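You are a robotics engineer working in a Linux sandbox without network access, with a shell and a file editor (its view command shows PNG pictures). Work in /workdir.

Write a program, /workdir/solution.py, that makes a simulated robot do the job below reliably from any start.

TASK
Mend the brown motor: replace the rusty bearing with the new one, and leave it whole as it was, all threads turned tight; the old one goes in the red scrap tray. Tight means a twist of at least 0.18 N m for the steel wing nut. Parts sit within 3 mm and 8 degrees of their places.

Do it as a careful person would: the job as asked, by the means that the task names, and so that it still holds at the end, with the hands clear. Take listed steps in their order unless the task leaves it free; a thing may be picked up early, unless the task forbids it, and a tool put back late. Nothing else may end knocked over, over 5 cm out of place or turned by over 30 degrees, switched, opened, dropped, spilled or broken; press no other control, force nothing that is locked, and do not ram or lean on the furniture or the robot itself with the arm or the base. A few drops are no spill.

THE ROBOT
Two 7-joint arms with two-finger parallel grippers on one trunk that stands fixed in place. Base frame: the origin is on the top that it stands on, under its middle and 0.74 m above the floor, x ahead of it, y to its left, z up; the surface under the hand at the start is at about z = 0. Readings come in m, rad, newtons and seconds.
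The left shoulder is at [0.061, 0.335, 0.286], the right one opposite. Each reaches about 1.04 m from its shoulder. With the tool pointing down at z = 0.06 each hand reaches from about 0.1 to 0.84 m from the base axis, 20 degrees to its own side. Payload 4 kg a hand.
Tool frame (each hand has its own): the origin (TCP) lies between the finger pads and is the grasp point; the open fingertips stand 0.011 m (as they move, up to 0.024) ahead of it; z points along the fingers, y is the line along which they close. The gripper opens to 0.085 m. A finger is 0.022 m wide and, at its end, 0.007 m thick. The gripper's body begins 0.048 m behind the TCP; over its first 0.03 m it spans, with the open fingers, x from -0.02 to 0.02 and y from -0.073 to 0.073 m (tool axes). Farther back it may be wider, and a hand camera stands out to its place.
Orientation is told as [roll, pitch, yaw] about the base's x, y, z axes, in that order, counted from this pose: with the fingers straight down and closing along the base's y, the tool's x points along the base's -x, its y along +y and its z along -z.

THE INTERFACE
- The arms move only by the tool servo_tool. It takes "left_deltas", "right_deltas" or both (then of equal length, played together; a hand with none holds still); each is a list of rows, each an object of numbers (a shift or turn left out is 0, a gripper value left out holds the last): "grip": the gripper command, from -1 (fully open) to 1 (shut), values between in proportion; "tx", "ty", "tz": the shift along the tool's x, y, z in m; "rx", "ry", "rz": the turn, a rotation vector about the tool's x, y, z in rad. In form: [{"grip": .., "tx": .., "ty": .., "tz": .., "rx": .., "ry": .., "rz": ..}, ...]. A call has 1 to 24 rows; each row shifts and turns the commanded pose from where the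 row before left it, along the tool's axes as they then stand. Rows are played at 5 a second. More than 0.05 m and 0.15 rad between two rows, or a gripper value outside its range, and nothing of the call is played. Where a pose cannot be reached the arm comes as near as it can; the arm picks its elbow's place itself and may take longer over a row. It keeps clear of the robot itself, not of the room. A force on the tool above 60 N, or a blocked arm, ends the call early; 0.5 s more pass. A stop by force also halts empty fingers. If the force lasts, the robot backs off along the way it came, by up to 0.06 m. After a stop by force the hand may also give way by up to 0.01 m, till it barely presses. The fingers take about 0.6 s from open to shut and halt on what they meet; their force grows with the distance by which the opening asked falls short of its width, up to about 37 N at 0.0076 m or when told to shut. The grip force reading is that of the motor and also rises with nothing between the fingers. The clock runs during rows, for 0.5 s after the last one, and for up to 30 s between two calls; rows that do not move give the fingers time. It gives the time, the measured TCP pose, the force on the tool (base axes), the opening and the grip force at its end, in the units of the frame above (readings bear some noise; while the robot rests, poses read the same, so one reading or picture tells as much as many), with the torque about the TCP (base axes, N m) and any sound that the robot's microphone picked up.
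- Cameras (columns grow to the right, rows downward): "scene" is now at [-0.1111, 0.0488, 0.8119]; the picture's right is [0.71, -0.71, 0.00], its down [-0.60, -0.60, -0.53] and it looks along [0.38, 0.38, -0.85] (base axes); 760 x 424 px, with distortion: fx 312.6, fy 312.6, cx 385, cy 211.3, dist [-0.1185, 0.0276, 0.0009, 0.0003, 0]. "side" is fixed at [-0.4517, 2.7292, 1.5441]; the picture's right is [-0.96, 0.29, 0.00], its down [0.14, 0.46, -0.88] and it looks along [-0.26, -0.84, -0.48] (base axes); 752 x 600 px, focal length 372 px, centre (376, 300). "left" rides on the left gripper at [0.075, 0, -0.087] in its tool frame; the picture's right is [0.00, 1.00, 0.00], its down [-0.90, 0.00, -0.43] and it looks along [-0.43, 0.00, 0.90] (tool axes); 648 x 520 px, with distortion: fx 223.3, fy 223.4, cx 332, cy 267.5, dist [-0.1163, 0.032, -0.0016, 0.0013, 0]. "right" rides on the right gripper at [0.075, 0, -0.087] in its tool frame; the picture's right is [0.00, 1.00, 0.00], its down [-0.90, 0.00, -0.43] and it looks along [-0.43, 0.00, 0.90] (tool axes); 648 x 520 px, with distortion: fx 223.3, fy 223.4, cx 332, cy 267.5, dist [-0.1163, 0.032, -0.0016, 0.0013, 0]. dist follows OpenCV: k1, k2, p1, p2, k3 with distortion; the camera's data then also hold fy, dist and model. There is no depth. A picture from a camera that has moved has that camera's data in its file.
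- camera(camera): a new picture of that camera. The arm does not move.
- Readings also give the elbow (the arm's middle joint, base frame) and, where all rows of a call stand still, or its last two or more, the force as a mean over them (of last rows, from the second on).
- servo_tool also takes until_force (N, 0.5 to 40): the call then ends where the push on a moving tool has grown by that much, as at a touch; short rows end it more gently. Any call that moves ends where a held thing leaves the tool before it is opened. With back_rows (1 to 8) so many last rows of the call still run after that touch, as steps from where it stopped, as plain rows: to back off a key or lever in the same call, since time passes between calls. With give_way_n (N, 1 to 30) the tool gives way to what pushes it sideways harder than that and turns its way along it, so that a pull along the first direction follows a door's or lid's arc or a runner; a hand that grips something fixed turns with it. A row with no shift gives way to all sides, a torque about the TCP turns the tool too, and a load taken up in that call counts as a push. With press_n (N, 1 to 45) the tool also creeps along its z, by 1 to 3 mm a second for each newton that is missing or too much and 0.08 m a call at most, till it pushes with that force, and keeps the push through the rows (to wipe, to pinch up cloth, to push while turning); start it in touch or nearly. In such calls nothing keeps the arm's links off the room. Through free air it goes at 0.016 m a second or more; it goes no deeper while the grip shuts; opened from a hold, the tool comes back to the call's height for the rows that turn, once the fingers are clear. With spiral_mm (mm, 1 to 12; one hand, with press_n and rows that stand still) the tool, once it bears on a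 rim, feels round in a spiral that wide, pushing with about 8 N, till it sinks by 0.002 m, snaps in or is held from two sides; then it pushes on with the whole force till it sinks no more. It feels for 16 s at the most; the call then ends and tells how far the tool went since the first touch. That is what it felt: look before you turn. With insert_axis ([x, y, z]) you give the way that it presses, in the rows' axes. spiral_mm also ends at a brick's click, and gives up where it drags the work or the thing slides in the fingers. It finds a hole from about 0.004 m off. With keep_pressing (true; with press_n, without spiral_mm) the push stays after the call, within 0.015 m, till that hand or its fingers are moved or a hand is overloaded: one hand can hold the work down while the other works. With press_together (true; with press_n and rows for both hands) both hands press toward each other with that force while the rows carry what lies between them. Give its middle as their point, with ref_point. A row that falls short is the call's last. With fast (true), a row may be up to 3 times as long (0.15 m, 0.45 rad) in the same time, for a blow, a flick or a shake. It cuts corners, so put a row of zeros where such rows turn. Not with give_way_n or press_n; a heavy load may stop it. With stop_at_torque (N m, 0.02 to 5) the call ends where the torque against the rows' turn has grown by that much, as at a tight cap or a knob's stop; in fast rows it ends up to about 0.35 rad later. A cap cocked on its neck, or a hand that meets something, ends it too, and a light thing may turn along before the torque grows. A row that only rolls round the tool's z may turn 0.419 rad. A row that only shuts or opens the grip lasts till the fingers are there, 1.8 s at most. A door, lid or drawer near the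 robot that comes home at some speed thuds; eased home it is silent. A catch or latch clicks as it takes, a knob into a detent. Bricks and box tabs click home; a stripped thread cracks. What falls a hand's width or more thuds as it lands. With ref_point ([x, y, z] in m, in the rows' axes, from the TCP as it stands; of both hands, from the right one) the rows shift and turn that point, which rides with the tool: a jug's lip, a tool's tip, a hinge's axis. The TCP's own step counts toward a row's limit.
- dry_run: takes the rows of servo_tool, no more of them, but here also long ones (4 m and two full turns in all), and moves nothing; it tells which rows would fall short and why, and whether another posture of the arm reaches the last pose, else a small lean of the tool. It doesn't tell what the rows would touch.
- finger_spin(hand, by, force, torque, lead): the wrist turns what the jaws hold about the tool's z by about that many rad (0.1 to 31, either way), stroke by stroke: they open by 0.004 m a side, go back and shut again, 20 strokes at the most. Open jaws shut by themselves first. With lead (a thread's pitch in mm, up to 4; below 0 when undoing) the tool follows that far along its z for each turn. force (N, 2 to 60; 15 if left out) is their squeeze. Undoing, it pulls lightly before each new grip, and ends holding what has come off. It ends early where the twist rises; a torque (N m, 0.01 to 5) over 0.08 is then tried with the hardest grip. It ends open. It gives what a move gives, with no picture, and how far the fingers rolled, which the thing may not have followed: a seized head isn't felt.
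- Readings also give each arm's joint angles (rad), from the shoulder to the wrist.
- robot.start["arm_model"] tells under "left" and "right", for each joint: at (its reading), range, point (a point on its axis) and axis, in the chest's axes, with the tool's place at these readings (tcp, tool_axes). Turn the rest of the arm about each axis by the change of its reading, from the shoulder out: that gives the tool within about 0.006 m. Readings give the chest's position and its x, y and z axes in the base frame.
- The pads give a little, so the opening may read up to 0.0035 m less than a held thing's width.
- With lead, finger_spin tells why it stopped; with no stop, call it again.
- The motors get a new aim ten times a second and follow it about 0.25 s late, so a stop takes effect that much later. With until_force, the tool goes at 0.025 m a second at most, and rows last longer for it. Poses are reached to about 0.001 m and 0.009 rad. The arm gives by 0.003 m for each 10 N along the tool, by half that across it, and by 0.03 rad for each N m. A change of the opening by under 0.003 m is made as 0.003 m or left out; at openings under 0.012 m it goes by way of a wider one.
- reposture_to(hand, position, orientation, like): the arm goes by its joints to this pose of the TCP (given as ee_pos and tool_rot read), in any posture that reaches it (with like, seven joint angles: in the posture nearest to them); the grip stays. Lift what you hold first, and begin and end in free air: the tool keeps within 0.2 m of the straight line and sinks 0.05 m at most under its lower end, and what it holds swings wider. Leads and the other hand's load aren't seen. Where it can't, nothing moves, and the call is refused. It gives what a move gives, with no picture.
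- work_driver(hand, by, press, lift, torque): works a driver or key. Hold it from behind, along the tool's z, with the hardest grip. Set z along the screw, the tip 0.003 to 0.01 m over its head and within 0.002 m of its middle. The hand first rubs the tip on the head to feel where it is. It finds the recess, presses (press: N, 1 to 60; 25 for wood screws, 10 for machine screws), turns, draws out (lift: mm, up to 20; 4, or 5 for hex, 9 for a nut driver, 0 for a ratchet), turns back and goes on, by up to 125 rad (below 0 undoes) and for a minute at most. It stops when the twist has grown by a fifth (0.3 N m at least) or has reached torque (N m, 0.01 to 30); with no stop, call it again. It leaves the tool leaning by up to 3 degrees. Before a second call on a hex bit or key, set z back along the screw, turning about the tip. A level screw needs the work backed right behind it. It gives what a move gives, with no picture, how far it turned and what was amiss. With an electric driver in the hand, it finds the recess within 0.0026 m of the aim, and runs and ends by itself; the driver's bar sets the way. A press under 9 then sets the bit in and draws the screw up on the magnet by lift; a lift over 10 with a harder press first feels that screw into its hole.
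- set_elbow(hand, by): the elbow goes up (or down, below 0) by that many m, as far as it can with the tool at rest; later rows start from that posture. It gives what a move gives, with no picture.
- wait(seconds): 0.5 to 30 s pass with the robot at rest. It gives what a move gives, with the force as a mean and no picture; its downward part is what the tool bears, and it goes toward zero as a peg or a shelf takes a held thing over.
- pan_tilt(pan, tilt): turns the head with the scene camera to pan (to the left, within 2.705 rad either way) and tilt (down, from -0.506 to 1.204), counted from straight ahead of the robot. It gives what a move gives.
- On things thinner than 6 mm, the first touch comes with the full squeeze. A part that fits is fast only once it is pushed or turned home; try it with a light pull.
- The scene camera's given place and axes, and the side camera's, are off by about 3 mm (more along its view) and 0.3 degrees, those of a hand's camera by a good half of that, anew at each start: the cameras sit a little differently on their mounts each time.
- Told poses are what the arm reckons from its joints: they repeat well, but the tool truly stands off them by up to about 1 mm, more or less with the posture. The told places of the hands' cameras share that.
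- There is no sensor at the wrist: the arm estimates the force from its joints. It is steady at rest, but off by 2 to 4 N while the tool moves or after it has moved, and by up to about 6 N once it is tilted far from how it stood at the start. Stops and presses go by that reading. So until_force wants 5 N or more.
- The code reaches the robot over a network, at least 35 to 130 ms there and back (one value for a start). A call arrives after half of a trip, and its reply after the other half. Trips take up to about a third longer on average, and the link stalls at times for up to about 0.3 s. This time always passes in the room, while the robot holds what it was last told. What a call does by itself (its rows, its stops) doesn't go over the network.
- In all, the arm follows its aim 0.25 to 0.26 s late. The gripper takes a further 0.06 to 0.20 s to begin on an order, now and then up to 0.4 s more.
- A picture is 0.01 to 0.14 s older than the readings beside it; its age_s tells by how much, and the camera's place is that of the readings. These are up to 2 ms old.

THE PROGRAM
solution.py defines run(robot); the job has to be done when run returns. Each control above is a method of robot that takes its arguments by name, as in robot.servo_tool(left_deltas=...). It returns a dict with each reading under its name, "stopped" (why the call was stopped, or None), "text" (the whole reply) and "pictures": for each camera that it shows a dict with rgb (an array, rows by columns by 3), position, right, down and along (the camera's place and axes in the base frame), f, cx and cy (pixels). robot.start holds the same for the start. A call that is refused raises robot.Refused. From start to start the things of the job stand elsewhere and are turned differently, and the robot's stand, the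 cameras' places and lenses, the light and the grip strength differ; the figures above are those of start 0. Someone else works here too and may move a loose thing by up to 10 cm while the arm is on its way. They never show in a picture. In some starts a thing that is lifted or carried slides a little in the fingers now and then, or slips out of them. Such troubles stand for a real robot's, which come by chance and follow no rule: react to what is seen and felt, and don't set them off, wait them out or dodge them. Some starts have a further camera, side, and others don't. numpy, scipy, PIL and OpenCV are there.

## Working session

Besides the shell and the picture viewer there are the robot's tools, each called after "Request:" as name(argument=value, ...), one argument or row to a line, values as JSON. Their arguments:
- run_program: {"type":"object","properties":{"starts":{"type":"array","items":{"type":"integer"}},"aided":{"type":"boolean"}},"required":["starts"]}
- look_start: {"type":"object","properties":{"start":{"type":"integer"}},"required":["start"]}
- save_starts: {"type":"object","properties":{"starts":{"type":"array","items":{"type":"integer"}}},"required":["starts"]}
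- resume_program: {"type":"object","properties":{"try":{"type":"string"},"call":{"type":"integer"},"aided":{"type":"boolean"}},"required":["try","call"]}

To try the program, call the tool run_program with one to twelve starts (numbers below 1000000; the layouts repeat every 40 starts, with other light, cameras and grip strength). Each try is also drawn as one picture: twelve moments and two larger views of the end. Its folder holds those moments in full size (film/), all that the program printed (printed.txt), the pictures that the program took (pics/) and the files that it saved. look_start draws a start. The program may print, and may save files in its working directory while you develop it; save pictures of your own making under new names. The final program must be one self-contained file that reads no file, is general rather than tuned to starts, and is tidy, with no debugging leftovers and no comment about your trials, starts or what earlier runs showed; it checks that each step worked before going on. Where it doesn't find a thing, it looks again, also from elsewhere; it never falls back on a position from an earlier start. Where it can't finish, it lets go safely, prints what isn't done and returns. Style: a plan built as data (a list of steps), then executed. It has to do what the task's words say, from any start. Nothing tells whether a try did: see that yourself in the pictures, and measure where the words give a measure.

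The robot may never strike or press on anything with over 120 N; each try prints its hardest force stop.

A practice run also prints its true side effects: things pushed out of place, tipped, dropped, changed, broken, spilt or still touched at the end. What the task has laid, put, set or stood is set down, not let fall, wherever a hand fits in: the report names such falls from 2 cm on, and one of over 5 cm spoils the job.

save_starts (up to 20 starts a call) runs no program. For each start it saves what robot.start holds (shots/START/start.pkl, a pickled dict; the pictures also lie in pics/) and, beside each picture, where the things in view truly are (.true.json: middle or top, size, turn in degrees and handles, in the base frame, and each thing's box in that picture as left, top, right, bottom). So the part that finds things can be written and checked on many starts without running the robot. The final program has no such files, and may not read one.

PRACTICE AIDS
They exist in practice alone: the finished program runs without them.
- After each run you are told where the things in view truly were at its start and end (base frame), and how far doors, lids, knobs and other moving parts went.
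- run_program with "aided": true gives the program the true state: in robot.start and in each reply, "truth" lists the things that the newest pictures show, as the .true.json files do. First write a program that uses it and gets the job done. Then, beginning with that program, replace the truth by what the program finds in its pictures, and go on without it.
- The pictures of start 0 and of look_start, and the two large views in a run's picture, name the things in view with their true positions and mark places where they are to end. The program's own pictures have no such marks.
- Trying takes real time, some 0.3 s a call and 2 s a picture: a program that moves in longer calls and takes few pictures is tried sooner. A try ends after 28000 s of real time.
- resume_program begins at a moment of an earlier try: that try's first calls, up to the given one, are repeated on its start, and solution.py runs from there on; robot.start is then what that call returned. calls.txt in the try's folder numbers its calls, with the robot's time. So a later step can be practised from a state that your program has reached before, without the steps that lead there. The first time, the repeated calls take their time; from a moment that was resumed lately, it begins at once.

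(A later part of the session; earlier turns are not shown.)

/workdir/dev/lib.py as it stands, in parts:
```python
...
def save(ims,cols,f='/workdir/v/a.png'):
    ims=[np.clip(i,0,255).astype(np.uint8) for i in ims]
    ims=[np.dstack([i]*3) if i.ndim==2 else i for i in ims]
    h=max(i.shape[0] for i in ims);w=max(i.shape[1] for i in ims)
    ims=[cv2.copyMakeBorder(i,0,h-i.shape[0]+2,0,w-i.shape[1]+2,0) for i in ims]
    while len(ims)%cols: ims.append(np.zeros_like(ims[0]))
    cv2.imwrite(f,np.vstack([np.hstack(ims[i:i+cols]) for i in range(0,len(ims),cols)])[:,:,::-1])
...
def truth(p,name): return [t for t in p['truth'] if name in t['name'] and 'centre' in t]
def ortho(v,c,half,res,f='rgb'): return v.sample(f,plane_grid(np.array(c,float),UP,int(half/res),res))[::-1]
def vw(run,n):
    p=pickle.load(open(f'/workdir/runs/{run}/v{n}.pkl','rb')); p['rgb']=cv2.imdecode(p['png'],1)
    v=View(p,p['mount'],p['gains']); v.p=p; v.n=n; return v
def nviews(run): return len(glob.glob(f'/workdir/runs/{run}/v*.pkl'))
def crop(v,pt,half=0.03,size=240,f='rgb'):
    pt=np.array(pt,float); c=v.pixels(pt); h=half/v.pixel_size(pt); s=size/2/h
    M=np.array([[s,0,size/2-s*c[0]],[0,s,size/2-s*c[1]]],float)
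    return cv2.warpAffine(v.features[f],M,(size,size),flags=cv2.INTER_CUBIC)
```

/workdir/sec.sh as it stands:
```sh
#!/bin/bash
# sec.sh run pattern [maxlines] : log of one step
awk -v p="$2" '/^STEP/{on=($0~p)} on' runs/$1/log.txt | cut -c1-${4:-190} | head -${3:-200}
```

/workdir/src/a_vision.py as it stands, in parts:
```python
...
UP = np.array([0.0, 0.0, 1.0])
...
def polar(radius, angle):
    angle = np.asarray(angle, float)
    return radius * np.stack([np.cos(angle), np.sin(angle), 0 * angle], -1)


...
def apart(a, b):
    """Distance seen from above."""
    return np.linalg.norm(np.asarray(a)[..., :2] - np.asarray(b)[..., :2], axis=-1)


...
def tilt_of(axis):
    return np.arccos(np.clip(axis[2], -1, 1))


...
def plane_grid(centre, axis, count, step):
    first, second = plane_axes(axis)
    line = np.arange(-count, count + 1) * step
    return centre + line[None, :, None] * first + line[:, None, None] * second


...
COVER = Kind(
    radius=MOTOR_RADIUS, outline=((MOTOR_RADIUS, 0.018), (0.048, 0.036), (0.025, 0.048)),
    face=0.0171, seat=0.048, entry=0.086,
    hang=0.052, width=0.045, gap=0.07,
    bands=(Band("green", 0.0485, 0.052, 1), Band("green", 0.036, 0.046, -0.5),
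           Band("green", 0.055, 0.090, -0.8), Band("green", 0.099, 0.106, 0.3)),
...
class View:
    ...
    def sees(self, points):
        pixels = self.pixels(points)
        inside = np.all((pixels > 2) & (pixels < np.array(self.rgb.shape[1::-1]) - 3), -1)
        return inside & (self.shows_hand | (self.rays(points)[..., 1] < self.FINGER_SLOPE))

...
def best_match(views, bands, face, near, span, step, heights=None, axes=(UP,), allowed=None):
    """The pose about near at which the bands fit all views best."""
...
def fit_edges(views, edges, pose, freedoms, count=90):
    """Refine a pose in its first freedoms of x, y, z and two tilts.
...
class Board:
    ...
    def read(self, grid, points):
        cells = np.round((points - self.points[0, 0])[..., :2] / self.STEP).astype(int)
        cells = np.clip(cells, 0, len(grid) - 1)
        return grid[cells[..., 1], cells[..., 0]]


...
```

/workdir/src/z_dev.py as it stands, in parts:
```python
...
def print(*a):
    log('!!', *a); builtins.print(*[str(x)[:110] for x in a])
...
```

```bash
cd /workdir && ./sec.sh 018_start5 'take the (canopy|first)' 400 170 | grep -E 'free_spot|lay_down|STEP|locate' ; ls runs/018_start5 runs/018_start5/film; cat > /tmp/a.py <<'E'
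exec(open('/workdir/dev/lib.py').read())
r='018_start5'
n=nviews(r)
ims=[]
for i in (8,9):
    v=vw(r,i); ims.append(ortho(v,[0.484,0.555,0.009],0.42,0.0014)*v.sees(plane_grid(np.array([0.484,0.555,0.009]),UP,int(0.42/0.0014),0.0014))[::-1,:,None])
save(ims,2)
E
python3 /tmp/a.py
```

```text
STEP take the canopy off at call 33 cpu 4
 >locate canopy
 =free_spot cover -> [594.8 741.1 9.0]
 =free_spot canopy (([594.8 741.1 9.0] 0.0960)) -> [654.8 585.1 9.0]
 >lay_down [654.8 585.1 9.0] -3.0220
 >locate canopy
 =free_spot cover -> [594.8 741.1 9.0]
 =free_spot canopy (([594.8 741.1 9.0] 0.0960)) -> [452.8 359.1 9.0]
 >lay_down [452.8 359.1 9.0] -3.0220
 >locate canopy
STEP take the first wing nut off at call 109 cpu 22
runs/018_start5:
calls.txt
film
film.png
log.txt
pics
printed.txt
solution.py
state0.pkl
state1.pkl
state2.pkl
v1.pkl
v10.pkl
v11.pkl
v12.pkl
v13.pkl
v14.pkl
v15.pkl
v16.pkl
v17.pkl
v18.pkl
v19.pkl
v2.pkl
v20.pkl
v21.pkl
v22.pkl
v23.pkl
v24.pkl
v25.pkl
v26.pkl
v27.pkl
v3.pkl
v4.pkl
v5.pkl
v6.pkl
v7.pkl
v8.pkl
v9.pkl

runs/018_start5/film:
00_0s.png
01_17s.png
02_33s.png
03_49s.png
04_67s.png
05_86s.png
06_115s.png
07_138s.png
08_163s.png
09_196s.png
10_238s.png
11_265s.png
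```

View /workdir/v/a.png

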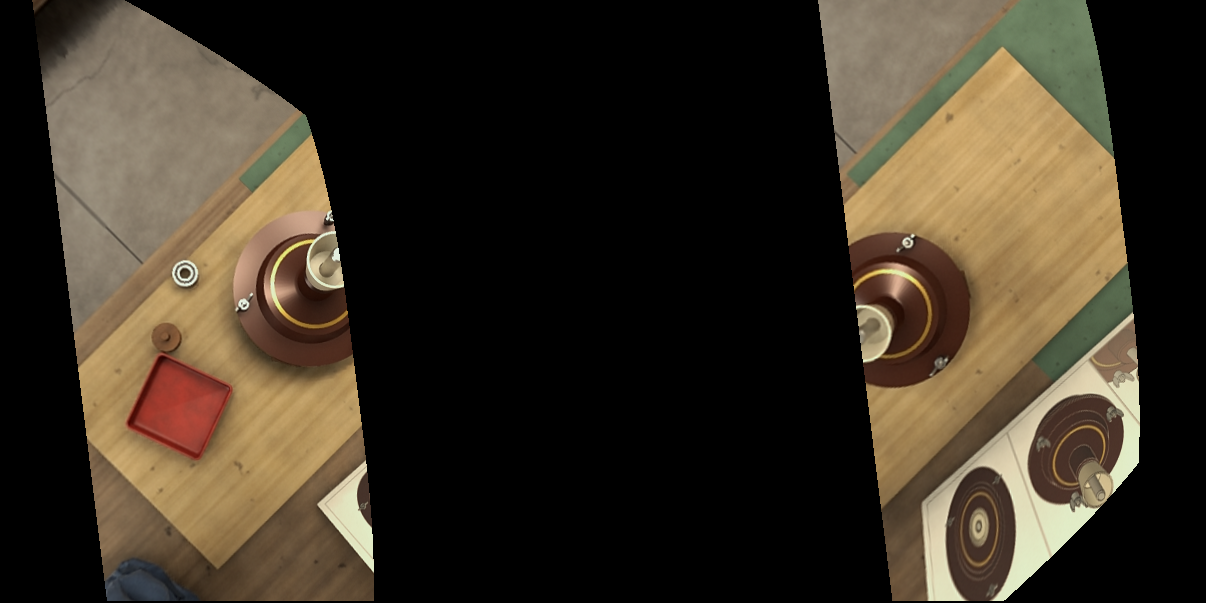

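```bash
cd /workdir && ./sec.sh 018_start15 'take the cover off' 40 190; ./sec.sh 018_start11 'put the cover back' 100 190 | tail -45 | grep -E 'PIC|CHAOS'; cat > /tmp/a.py <<'E'
exec(open('/workdir/dev/lib.py').read())
ims=[]
for r in ('018_start15','018_start11'):
    n=nviews(r)
    for i in range(1,n+1):
        v=vw(r,i)
        t=truth(v.p,'cover')
        if t and t[0]['tilt']>20:
            ims.append(v.rgb); print(r,i,t[0]); break
    ims.append(cv2.imread(sorted(glob.glob(f'/workdir/runs/{r}/film/*.png'))[-1])[:,:,::-1])
save(ims,2)
E
python3 /tmp/a.py
```

```text
STEP take the cover off at call 263 cpu 20
 >locate cover
  #264 522s 8r  [374.3 532.8 174.7] r0,-7,2.988 F-1,0,-1 M0.03 o23.5  
  #266 PIC v32
 =best_match (v32) . 0.0171 [451.6 522.5 263.5] 0.1200 0.0010 (0.0090 0.0480 0.0484 0.0648) -> P([444.6 520.5 48.0] t0.0@0 s0.73 h0)
  #267 526s 5r  [439.3 521.2 174.3] r0,-7,2.988 F-1,-1,0 M-0.03 o23.5  
  #269 PIC v33
 =best_match (v32 v33) . 0.0171 [444.6 520.5 48.0] 0.0250 0.0025 . -> P([444.6 520.5 45.0] t0.0@0 s0.70 h0)
 =best_match (v32 v33) . 0.0171 [444.6 520.5 45.0] 0.0040 0.0010 [42.0 45.0 48.0] ([0.0 0.0 1000.0]) -> P([444.6 520.5 48.0] t0.0@0 s0.72 h0)
 =best_match (v32 v33) . 0.0171 [444.6 520.5 48.0] 0.0040 0.0010 . ([0.0 0.0 1000.0]) -> P([444.6 520.5 47.0] t0.0@0 s0.73 h0)
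 =fit_edges (v32 v33) . P([444.6 520.5 47.0] t0.0@0 s0.73 h0) 5 -> P([445.0 520.4 47.7] t0.6@-14 s0.91 h0)
 =grip_yaw cover P([445.2 520.4 48.0] t0.0@0 s0.91 h0) -> -3.2970
 >close_on cover P([445.2 520.4 48.0] t0.0@0 s0.91 h0) -3.2970
  #270 530s 1r  [439.3 521.2 174.3] r0,-7,2.988 F-1,-1,0 M-0.04 o70.0  
  #271 532s 4r  [444.8 520.9 124.2] r0,-7,2.988 F0,1,-1 M0.09 o70.0  
 >settle [445.2 520.4 125.0] .
  #272 533s 6r until_=8 [444.8 521.2 99.7] r0,-7,2.988 F2,0,-0 M0.04 o70.0  
 >settle [445.2 520.4 100.0] .
  #273 534s 2r  [444.8 521.1 99.6] r0,-7,2.988 F1,0,-1 M0.01 o70.0  
  #274 535s 2r  [445.2 519.7 99.4] r0,-7,2.988 F1,2,-1 M-0.12 o70.0  
  #275 537s 1r  [445.3 520.0 99.5] r0,-7,2.988 F1,1,-1 M-0.08 o44.5  
  #276 538s 2r  [445.2 520.1 104.4] r0,-7,2.988 F1,1,-5 M0.02 o44.5  
 =comes_free 0.0060 -> True
 =free_spot cover () -> [586.7 738.7 9.0]
 >lay_down [586.7 738.7 9.0] -3.2970
  #277 540s 8r  [445.2 520.4 193.7] r-2,-7,2.988 F1,-1,-5 M-0.06 o44.5  
CHAOS cover row 1 [486.2 582.7 192.3]
  #279 543s 20r  [486.2 582.7 192.3] r-2,-7,2.986 F-1,-1,-1 M-0.05 o0.0 CHAOS: the held thing left the tool  T:motcov[495.0 551.0 108.0]t38y-147 rel[8.8 -31.7 -84.3]
!! take the cover off: CHAOS: the held thing left the tool
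 >recover 
  #281 546s 0r second=1.5 [486.2 582.7 192.2] r-2,-7,2.986 F-1,-1,-1 M-0.07 o0.0  
!! freeing the hand: the cover slipped out
 >recover 
 >locate cover
  #283 548s 1r  [486.3 582.8 224.5] r-2,-5,2.988 F1,0,-0 M0.06 o0.0  
  #284 549s 6r  [411.8 594.2 175.7] r-2,-7,2.987 F0,-2,-0 M0.03 o0.0  
  #286 PIC v34
 =best_match (v34) . 0.0171 [489.3 583.7 264.4] 0.1200 0.0010 (0.0090 0.0480 0.0484 0.0648) -> P([486.3 521.7 48.0] t0.0@0 s0.36 h0)
  #287 552s 1r  [411.9 594.0 194.9] r-1,-5,2.986 F0,1,-0 M-0.09 o0.0  
  #288 554s 5r  [411.8 533.2 175.0] r-2,-7,2.986 F1,-1,0 M0.02 o0.0  
  #397 PIC v56
CHAOS cover row 12 [518.7 589.8 193.0]
  #400 718s 17r  [518.7 589.8 193.0] r-2,3,-2.984 F2,0,1 M0.03 o0.0 CHAOS: the held thing left the tool  T:motcov[502.0 534.0 108.0]t38y-140 rel[-16.7 -55.8 -85.0]
!! put the cover back: CHAOS: the held thing left the tool
  #407 PIC v57
  #412 PIC v58
  #418 PIC v59
018_start15 34 {'name': 'motor top cover', 'centre': [0.495, 0.551, 0.108], 'size': [0.192, 0.192, 0.048], 'yaw': -147.0, 'tilt': 38, 'foot_top_z': [0.029, 0.186]}
018_start11 57 {'name': 'motor top cover', 'centre': [0.502, 0.534, 0.108], 'size': [0.192, 0.192, 0.048], 'yaw': -140.0, 'tilt': 38, 'foot_top_z': [0.011, 0.205]}
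```

View /workdir/v/a.png

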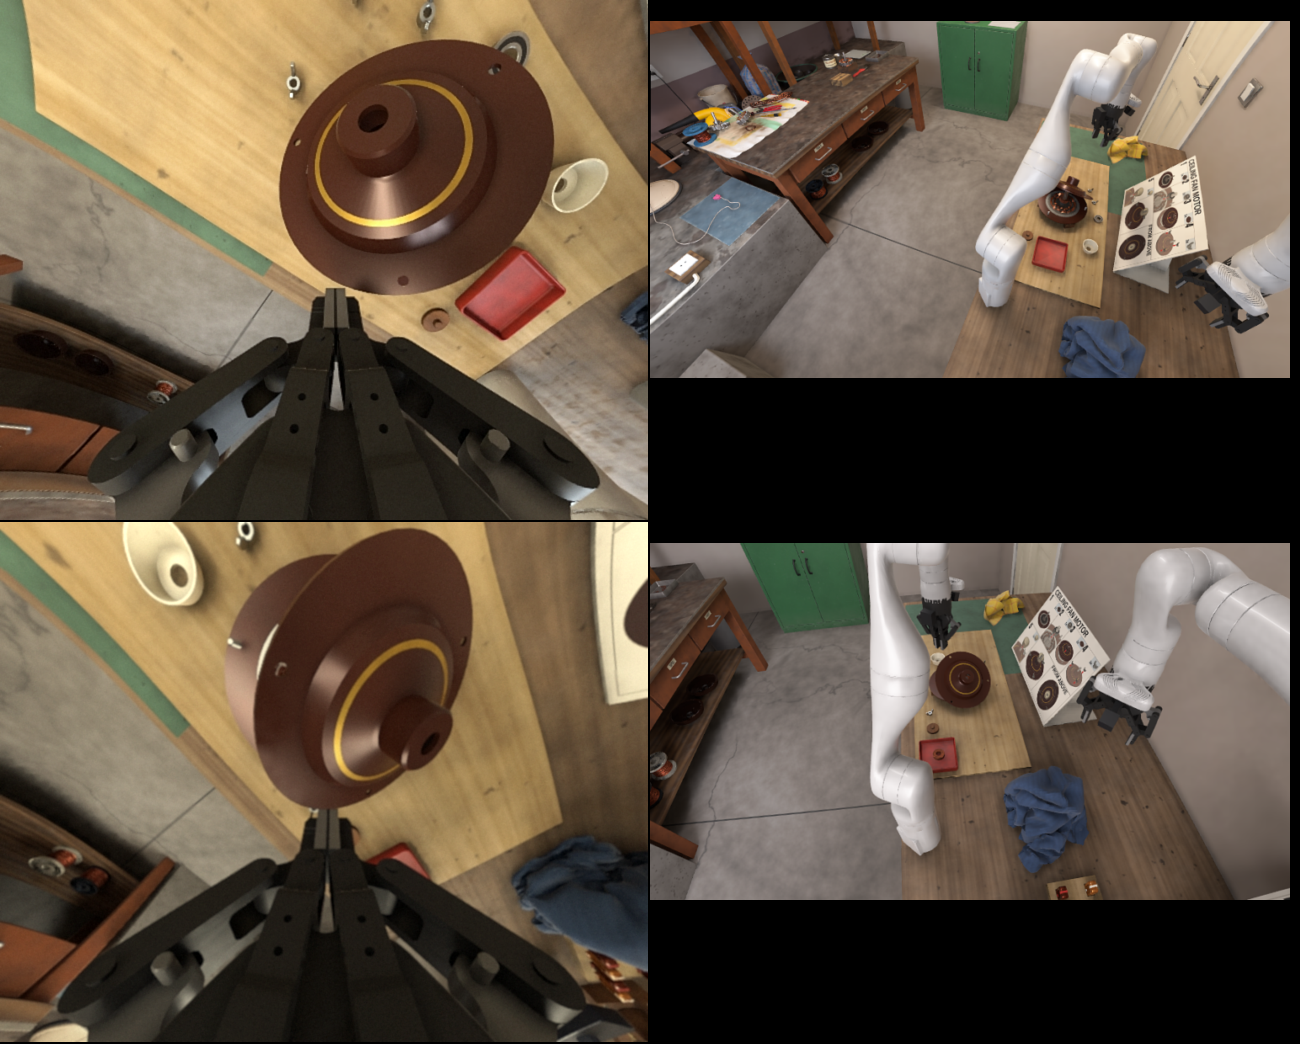

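```bash
cd /workdir && ./sec.sh 018_start19 'lay the rusty' 400 200 | awk '/CHAOS/{on=1} on' | grep -vE '^  #[0-9]+ [0-9]+s [0-9]+r  ' | head -40;  ./sec.sh 018_start19 'lay the rusty' 400 200 | grep -E '#(30[3-9]|32[0-4]|33[89]|34[01]) '; cat > /tmp/a.py <<'E'
exec(open('/workdir/dev/lib.py').read())
ims=[]
r='018_start19'
n=nviews(r)
for i in range(n-17,n+1):
    v=vw(r,i)
    t=truth(v.p,'rusty')
    if t and t[0]['centre'][2]<0.06 and apart(v.place,t[0]['centre'])<0.1:
        ims.append(crop(v,t[0]['centre'],0.06,400)); print(r,i,t[0])
save(ims[:3],3)
E
python3 /tmp/a.py
```

```text
CHAOS rusty bearing row 5 [382.6 499.3 121.4]
!! lay the rusty bearing in the red tray: CHAOS: the held thing left the tool
 >recover 
  #287 585s 0r second=1.5 [382.6 499.4 121.3] r-2,-5,-2.700 F-0,0,-0 M-0.08 o0.0  
!! freeing the hand: the rusty bearing slipped out
 >recover 
  #293 PIC v33
 =find_tray v33 [240.2 423.2 282.7] 0.3000 -> [239.9 421.3 13.0]
 >locate rusty bearing
  #296 PIC v34
 =best_match (v34) . 0.0110 [381.9 499.2 261.8] 0.1200 0.0010 (0.0090 0.0484 0.0648 0.0680) -> P([413.9 511.2 48.4] t0.0@0 s0.35 h0)
  #299 PIC v35
  #302 PIC v36
 =best_match (v35 v36) . 0.0110 [413.9 511.2 48.4] 0.0250 0.0010 . -> P([414.9 512.2 45.0] t0.0@0 s0.33 h0)
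 =best_match (v35 v36) . 0.0110 [414.9 512.2 45.0] 0.0040 0.0004 [42.0 45.0 48.0] ([0.0 0.0 1000.0]) -> P([414.9 512.2 45.0] t0.0@0 s0.33 h0)
 =best_match (v35 v36) . 0.0110 [414.9 512.2 45.0] 0.0040 0.0004 . ([0.0 0.0 1000.0]) -> P([415.3 512.2 47.0] t0.0@0 s0.33 h0)
 =grip_yaw rusty bearing P([415.3 512.2 47.0] t0.0@0 s0.33 h0) -> -2.5840
 >close_on rusty bearing P([415.3 512.2 47.0] t0.0@0 s0.33 h0) -2.5840
 >settle [415.3 512.2 96.0] .
  #305 608s 7r until_=8 [414.7 512.3 70.6] r-3,0,-2.585 F-2,0,0 M-0.09 o49.9  
 >settle [415.3 512.2 71.0] .
!! lay the rusty bearing in the red tray: the fingers missed the rusty bearing
 >recover 
  #313 PIC v37
 =find_tray v37 [241.8 424.8 283.1] 0.3000 -> [239.4 422.6 13.0]
 >locate rusty bearing
  #316 PIC v38
 =best_match (v38) . 0.0110 [415.6 512.2 261.4] 0.1200 0.0010 (0.0090 0.0484 0.0648 0.0680) -> P([413.6 513.2 48.4] t0.0@0 s0.36 h0)
  #319 PIC v39
 =best_match (v38 v39) . 0.0110 [413.6 513.2 48.4] 0.0250 0.0010 . -> P([413.6 513.2 45.0] t0.0@0 s0.34 h0)
 =best_match (v38 v39) . 0.0110 [413.6 513.2 45.0] 0.0040 0.0004 [42.0 45.0 48.0] ([0.0 0.0 1000.0]) -> P([414.0 513.2 48.0] t0.0@0 s0.34 h0)
 =best_match (v38 v39) . 0.0110 [414.0 513.2 48.0] 0.0040 0.0004 . ([0.0 0.0 1000.0]) -> P([414.0 513.2 47.0] t0.0@0 s0.34 h0)
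 =grip_yaw rusty bearing P([414.0 513.2 47.0] t0.0@0 s0.34 h0) -> -2.5840
 >close_on rusty bearing P([414.0 513.2 47.0] t0.0@0 s0.34 h0) -2.5840
 >settle [414.0 513.2 96.0] .
  #322 636s 7r until_=8 [414.0 513.0 71.0] r0,0,-2.583 F-1,-1,0 M0.18 o49.9   T:stenut[415.0 466.0 18.0]t0y-175 rel[1.0 -47.0 -53.0]
 >settle [414.0 513.2 71.0] .
!! lay the rusty bearing in the red tray: the fingers missed the rusty bearing
 >recover 
  #330 PIC v40
  #303 604s 1r  [409.8 507.6 175.2] r-3,2,-2.585 F-1,-1,-0 M0.08 o49.9  
  #304 606s 5r  [414.9 512.3 96.1] r-3,2,-2.585 F-1,0,-0 M-0.15 o49.9  
  #305 608s 7r until_=8 [414.7 512.3 70.6] r-3,0,-2.585 F-2,0,0 M-0.09 o49.9  
  #306 614s 1r  [413.1 516.8 71.7] r-8,7,-2.583 F-5,8,2 M0.00 o38.2   T:rusbea[413.0 514.0 54.0]t2y-149 rel[-0.1 -2.8 -17.7] ceimot[486.0 553.0 71.0]t0y-134 rel[72.9 36.2 -0.7]
  #307 615s 1r  [413.0 516.8 71.6] r-8,7,-2.583 F0,0,-0 M0.01 o49.9   T:rusbea[413.0 514.0 54.0]t0y-149 rel[0.0 -2.8 -17.6]
  #309 617s 1r  [413.0 516.8 71.6] r-8,7,-2.583 F0,1,-0 M0.01 o62.0  
  #320 632s 1r  [409.7 510.5 174.1] r0,2,-2.585 F-2,-1,-0 M-0.01 o49.9  
  #321 634s 5r  [414.0 512.7 96.2] r0,0,-2.585 F0,0,0 M0.22 o49.9  
  #322 636s 7r until_=8 [414.0 513.0 71.0] r0,0,-2.583 F-1,-1,0 M0.18 o49.9   T:stenut[415.0 466.0 18.0]t0y-175 rel[1.0 -47.0 -53.0]
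  #323 641s 1r  [412.4 516.3 71.7] r-5,-2,-2.585 F-5,6,2 M0.13 o38.2  
  #324 643s 1r  [412.4 516.3 71.7] r-5,-2,-2.585 F-1,-1,-0 M0.17 o49.9  
  #338 661s 5r  [414.1 513.1 95.0] r1,-1,-2.585 F-1,0,-0 M0.10 o49.9  
  #339 663s 7r until_=8 [413.9 512.7 69.5] r1,-1,-2.585 F-1,-0,0 M0.11 o49.9  
  #340 665s 1r  [412.6 514.8 71.2] r-8,2,-2.579 F-4,4,4 M0.02 o38.2   T:rusbea[413.0 512.0 54.0]t0y-148 rel[0.4 -2.8 -17.2]
  #341 666s 1r  [412.5 514.8 71.1] r-7,2,-2.581 F0,0,0 M0.04 o49.9  
018_start19 34 {'name': 'rusty bearing', 'centre': [0.414, 0.513, 0.054], 'size': [0.035, 0.033, 0.011], 'yaw': -152.0, 'tilt': 0, 'foot_top_z': [0.048, 0.059]}
018_start19 35 {'name': 'rusty bearing', 'centre': [0.414, 0.513, 0.054], 'size': [0.035, 0.033, 0.011], 'yaw': -152.0, 'tilt': 0, 'foot_top_z': [0.048, 0.059]}
018_start19 36 {'name': 'rusty bearing', 'centre': [0.414, 0.513, 0.054], 'size': [0.035, 0.033, 0.011], 'yaw': -152.0, 'tilt': 0, 'foot_top_z': [0.048, 0.059]}
018_start19 38 {'name': 'rusty bearing', 'centre': [0.413, 0.514, 0.054], 'size': [0.035, 0.033, 0.011], 'yaw': -149.0, 'tilt': 0, 'foot_top_z': [0.048, 0.059]}
018_start19 39 {'name': 'rusty bearing', 'centre': [0.413, 0.514, 0.054], 'size': [0.035, 0.033, 0.011], 'yaw': -149.0, 'tilt': 0, 'foot_top_z': [0.048, 0.059]}
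018_start19 41 {'name': 'rusty bearing', 'centre': [0.412, 0.514, 0.054], 'size': [0.035, 0.033, 0.011], 'yaw': -149.0, 'tilt': 0, 'foot_top_z': [0.048, 0.059]}
018_start19 42 {'name': 'rusty bearing', 'centre': [0.412, 0.514, 0.054], 'size': [0.035, 0.033, 0.011], 'yaw': -149.0, 'tilt': 0, 'foot_top_z': [0.048, 0.059]}
018_start19 44 {'name': 'rusty bearing', 'centre': [0.413, 0.512, 0.054], 'size': [0.035, 0.033, 0.011], 'yaw': -148.0, 'tilt': 0, 'foot_top_z': [0.048, 0.059]}
018_start19 45 {'name': 'rusty bearing', 'centre': [0.413, 0.512, 0.054], 'size': [0.035, 0.033, 0.011], 'yaw': -148.0, 'tilt': 0, 'foot_top_z': [0.048, 0.059]}
```

View /workdir/v/a.png

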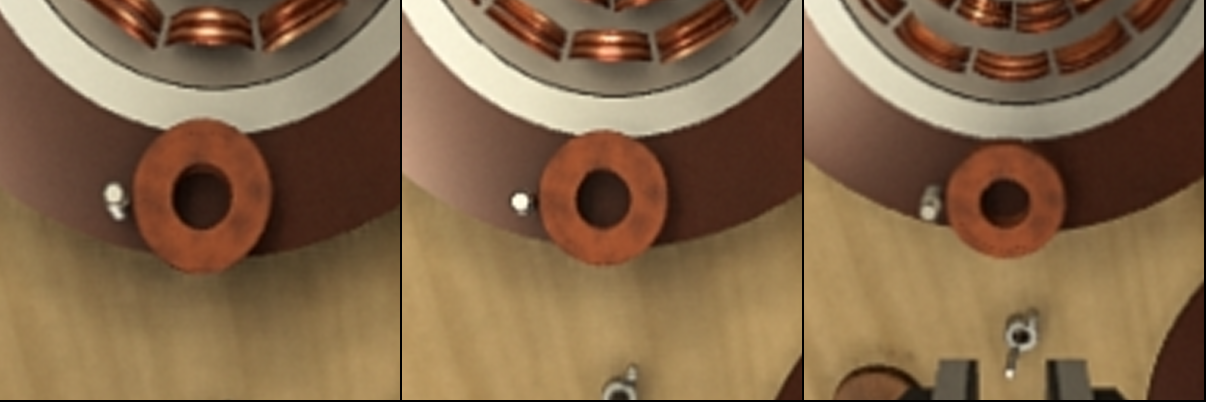

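```bash
cd /workdir && cp -r src src_bak5 && cat > /tmp/a.py <<'E'
exec(open('/workdir/dev/lib.py').read())
def leaning_axes(tilts, count):
    return [np.cos(tilt) * UP + polar(np.sin(tilt), side) for tilt in tilts for side in np.arange(count) * 2 * np.pi / count]
def fit_leaning(views, kind, near):
    pose = best_match(views, kind.bands, kind.face, near, 0.06, 0.003, np.arange(0.01, 0.12, 0.012), leaning_axes((0.15, 0.35, 0.55, 0.75), 12))
    print('  ',pose.foot*1e3,np.degrees(tilt_of(pose.axis)),pose.score)
    for size in (1, 1, 0.5, 0.5, 0.25):
        middle = pose.foot + kind.face * (pose.axis - UP)
        turns = Rotation.from_rotvec([(x, y, 0) for x, y in product(size * np.array([-0.1, 0, 0.1]), repeat=2)])
        pose = best_match(views, kind.bands, kind.face, middle, 0.006, 0.0012, middle[2] + size * np.array([-0.005, 0, 0.005]), turns.apply(pose.axis))
    print('  ',pose.foot*1e3,np.degrees(tilt_of(pose.axis)),pose.score)
    return fit_edges(views, kind.edges, pose, 5)
for r,idx in (('018_start15',[(34,35),(35,36)]),('018_start11',[(57,58)])):
    for a,b in idx:
        vs=[vw(r,a),vw(r,b)]
        t=truth(vs[0].p,'cover')[0]
        t0=time.time()
        p=best_match(vs[:1],COVER.bands,COVER.face,vs[0].place,0.12,0.001,(0.009,0.048,0.0648))
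        print(r,a,vs[0].place,vs[1].place,p.foot,p.score)
        p=fit_leaning(vs,COVER,p.foot)
        print(t['centre'],t['tilt'],(p.foot+0.024*p.axis)*1e3,np.degrees(tilt_of(p.axis)),p.score,time.time()-t0)
E
python3 /tmp/a.py
```

```text
018_start15 34 [0.49 0.58 0.26] [0.49 0.52 0.26] [0.49 0.52 0.05] 0.36334556341171265
   [481.45 544.08  93.21] 42.97183463481174 0.5091516971588135
   [481.63 542.95  88.49] 39.297829820174265 0.6349145174026489
[0.495, 0.551, 0.108] 38 [494.71 551.39 107.27] 38.32519619889478 0.7777777777777778 23.276830673217773
018_start15 35 [0.49 0.52 0.26] [0.56 0.51 0.26] [0.5  0.54 0.01] 0.31151431798934937
   [480.03 544.72  61.97] 31.51267873219528 0.34421005845069885
   [478.72 543.56  60.46] 32.76018973969506 0.3689805269241333
[0.495, 0.551, 0.108] 38 [489.99 551.56  82.04] 33.10927408052255 0.1648148148148148 21.39557147026062
018_start11 57 [0.52 0.59 0.26] [0.52 0.59 0.26] [0.51 0.52 0.06] 0.20152221620082855
   [510.35 549.65  87.09] 42.97183463481174 0.3413863182067871
   [507.45 548.35  88.78] 37.91543346937425 0.5156590342521667
[0.502, 0.534, 0.108] 38 [502.05 534.45 108.03] 37.83969491989632 0.7240740740740741 21.32109045982361
```

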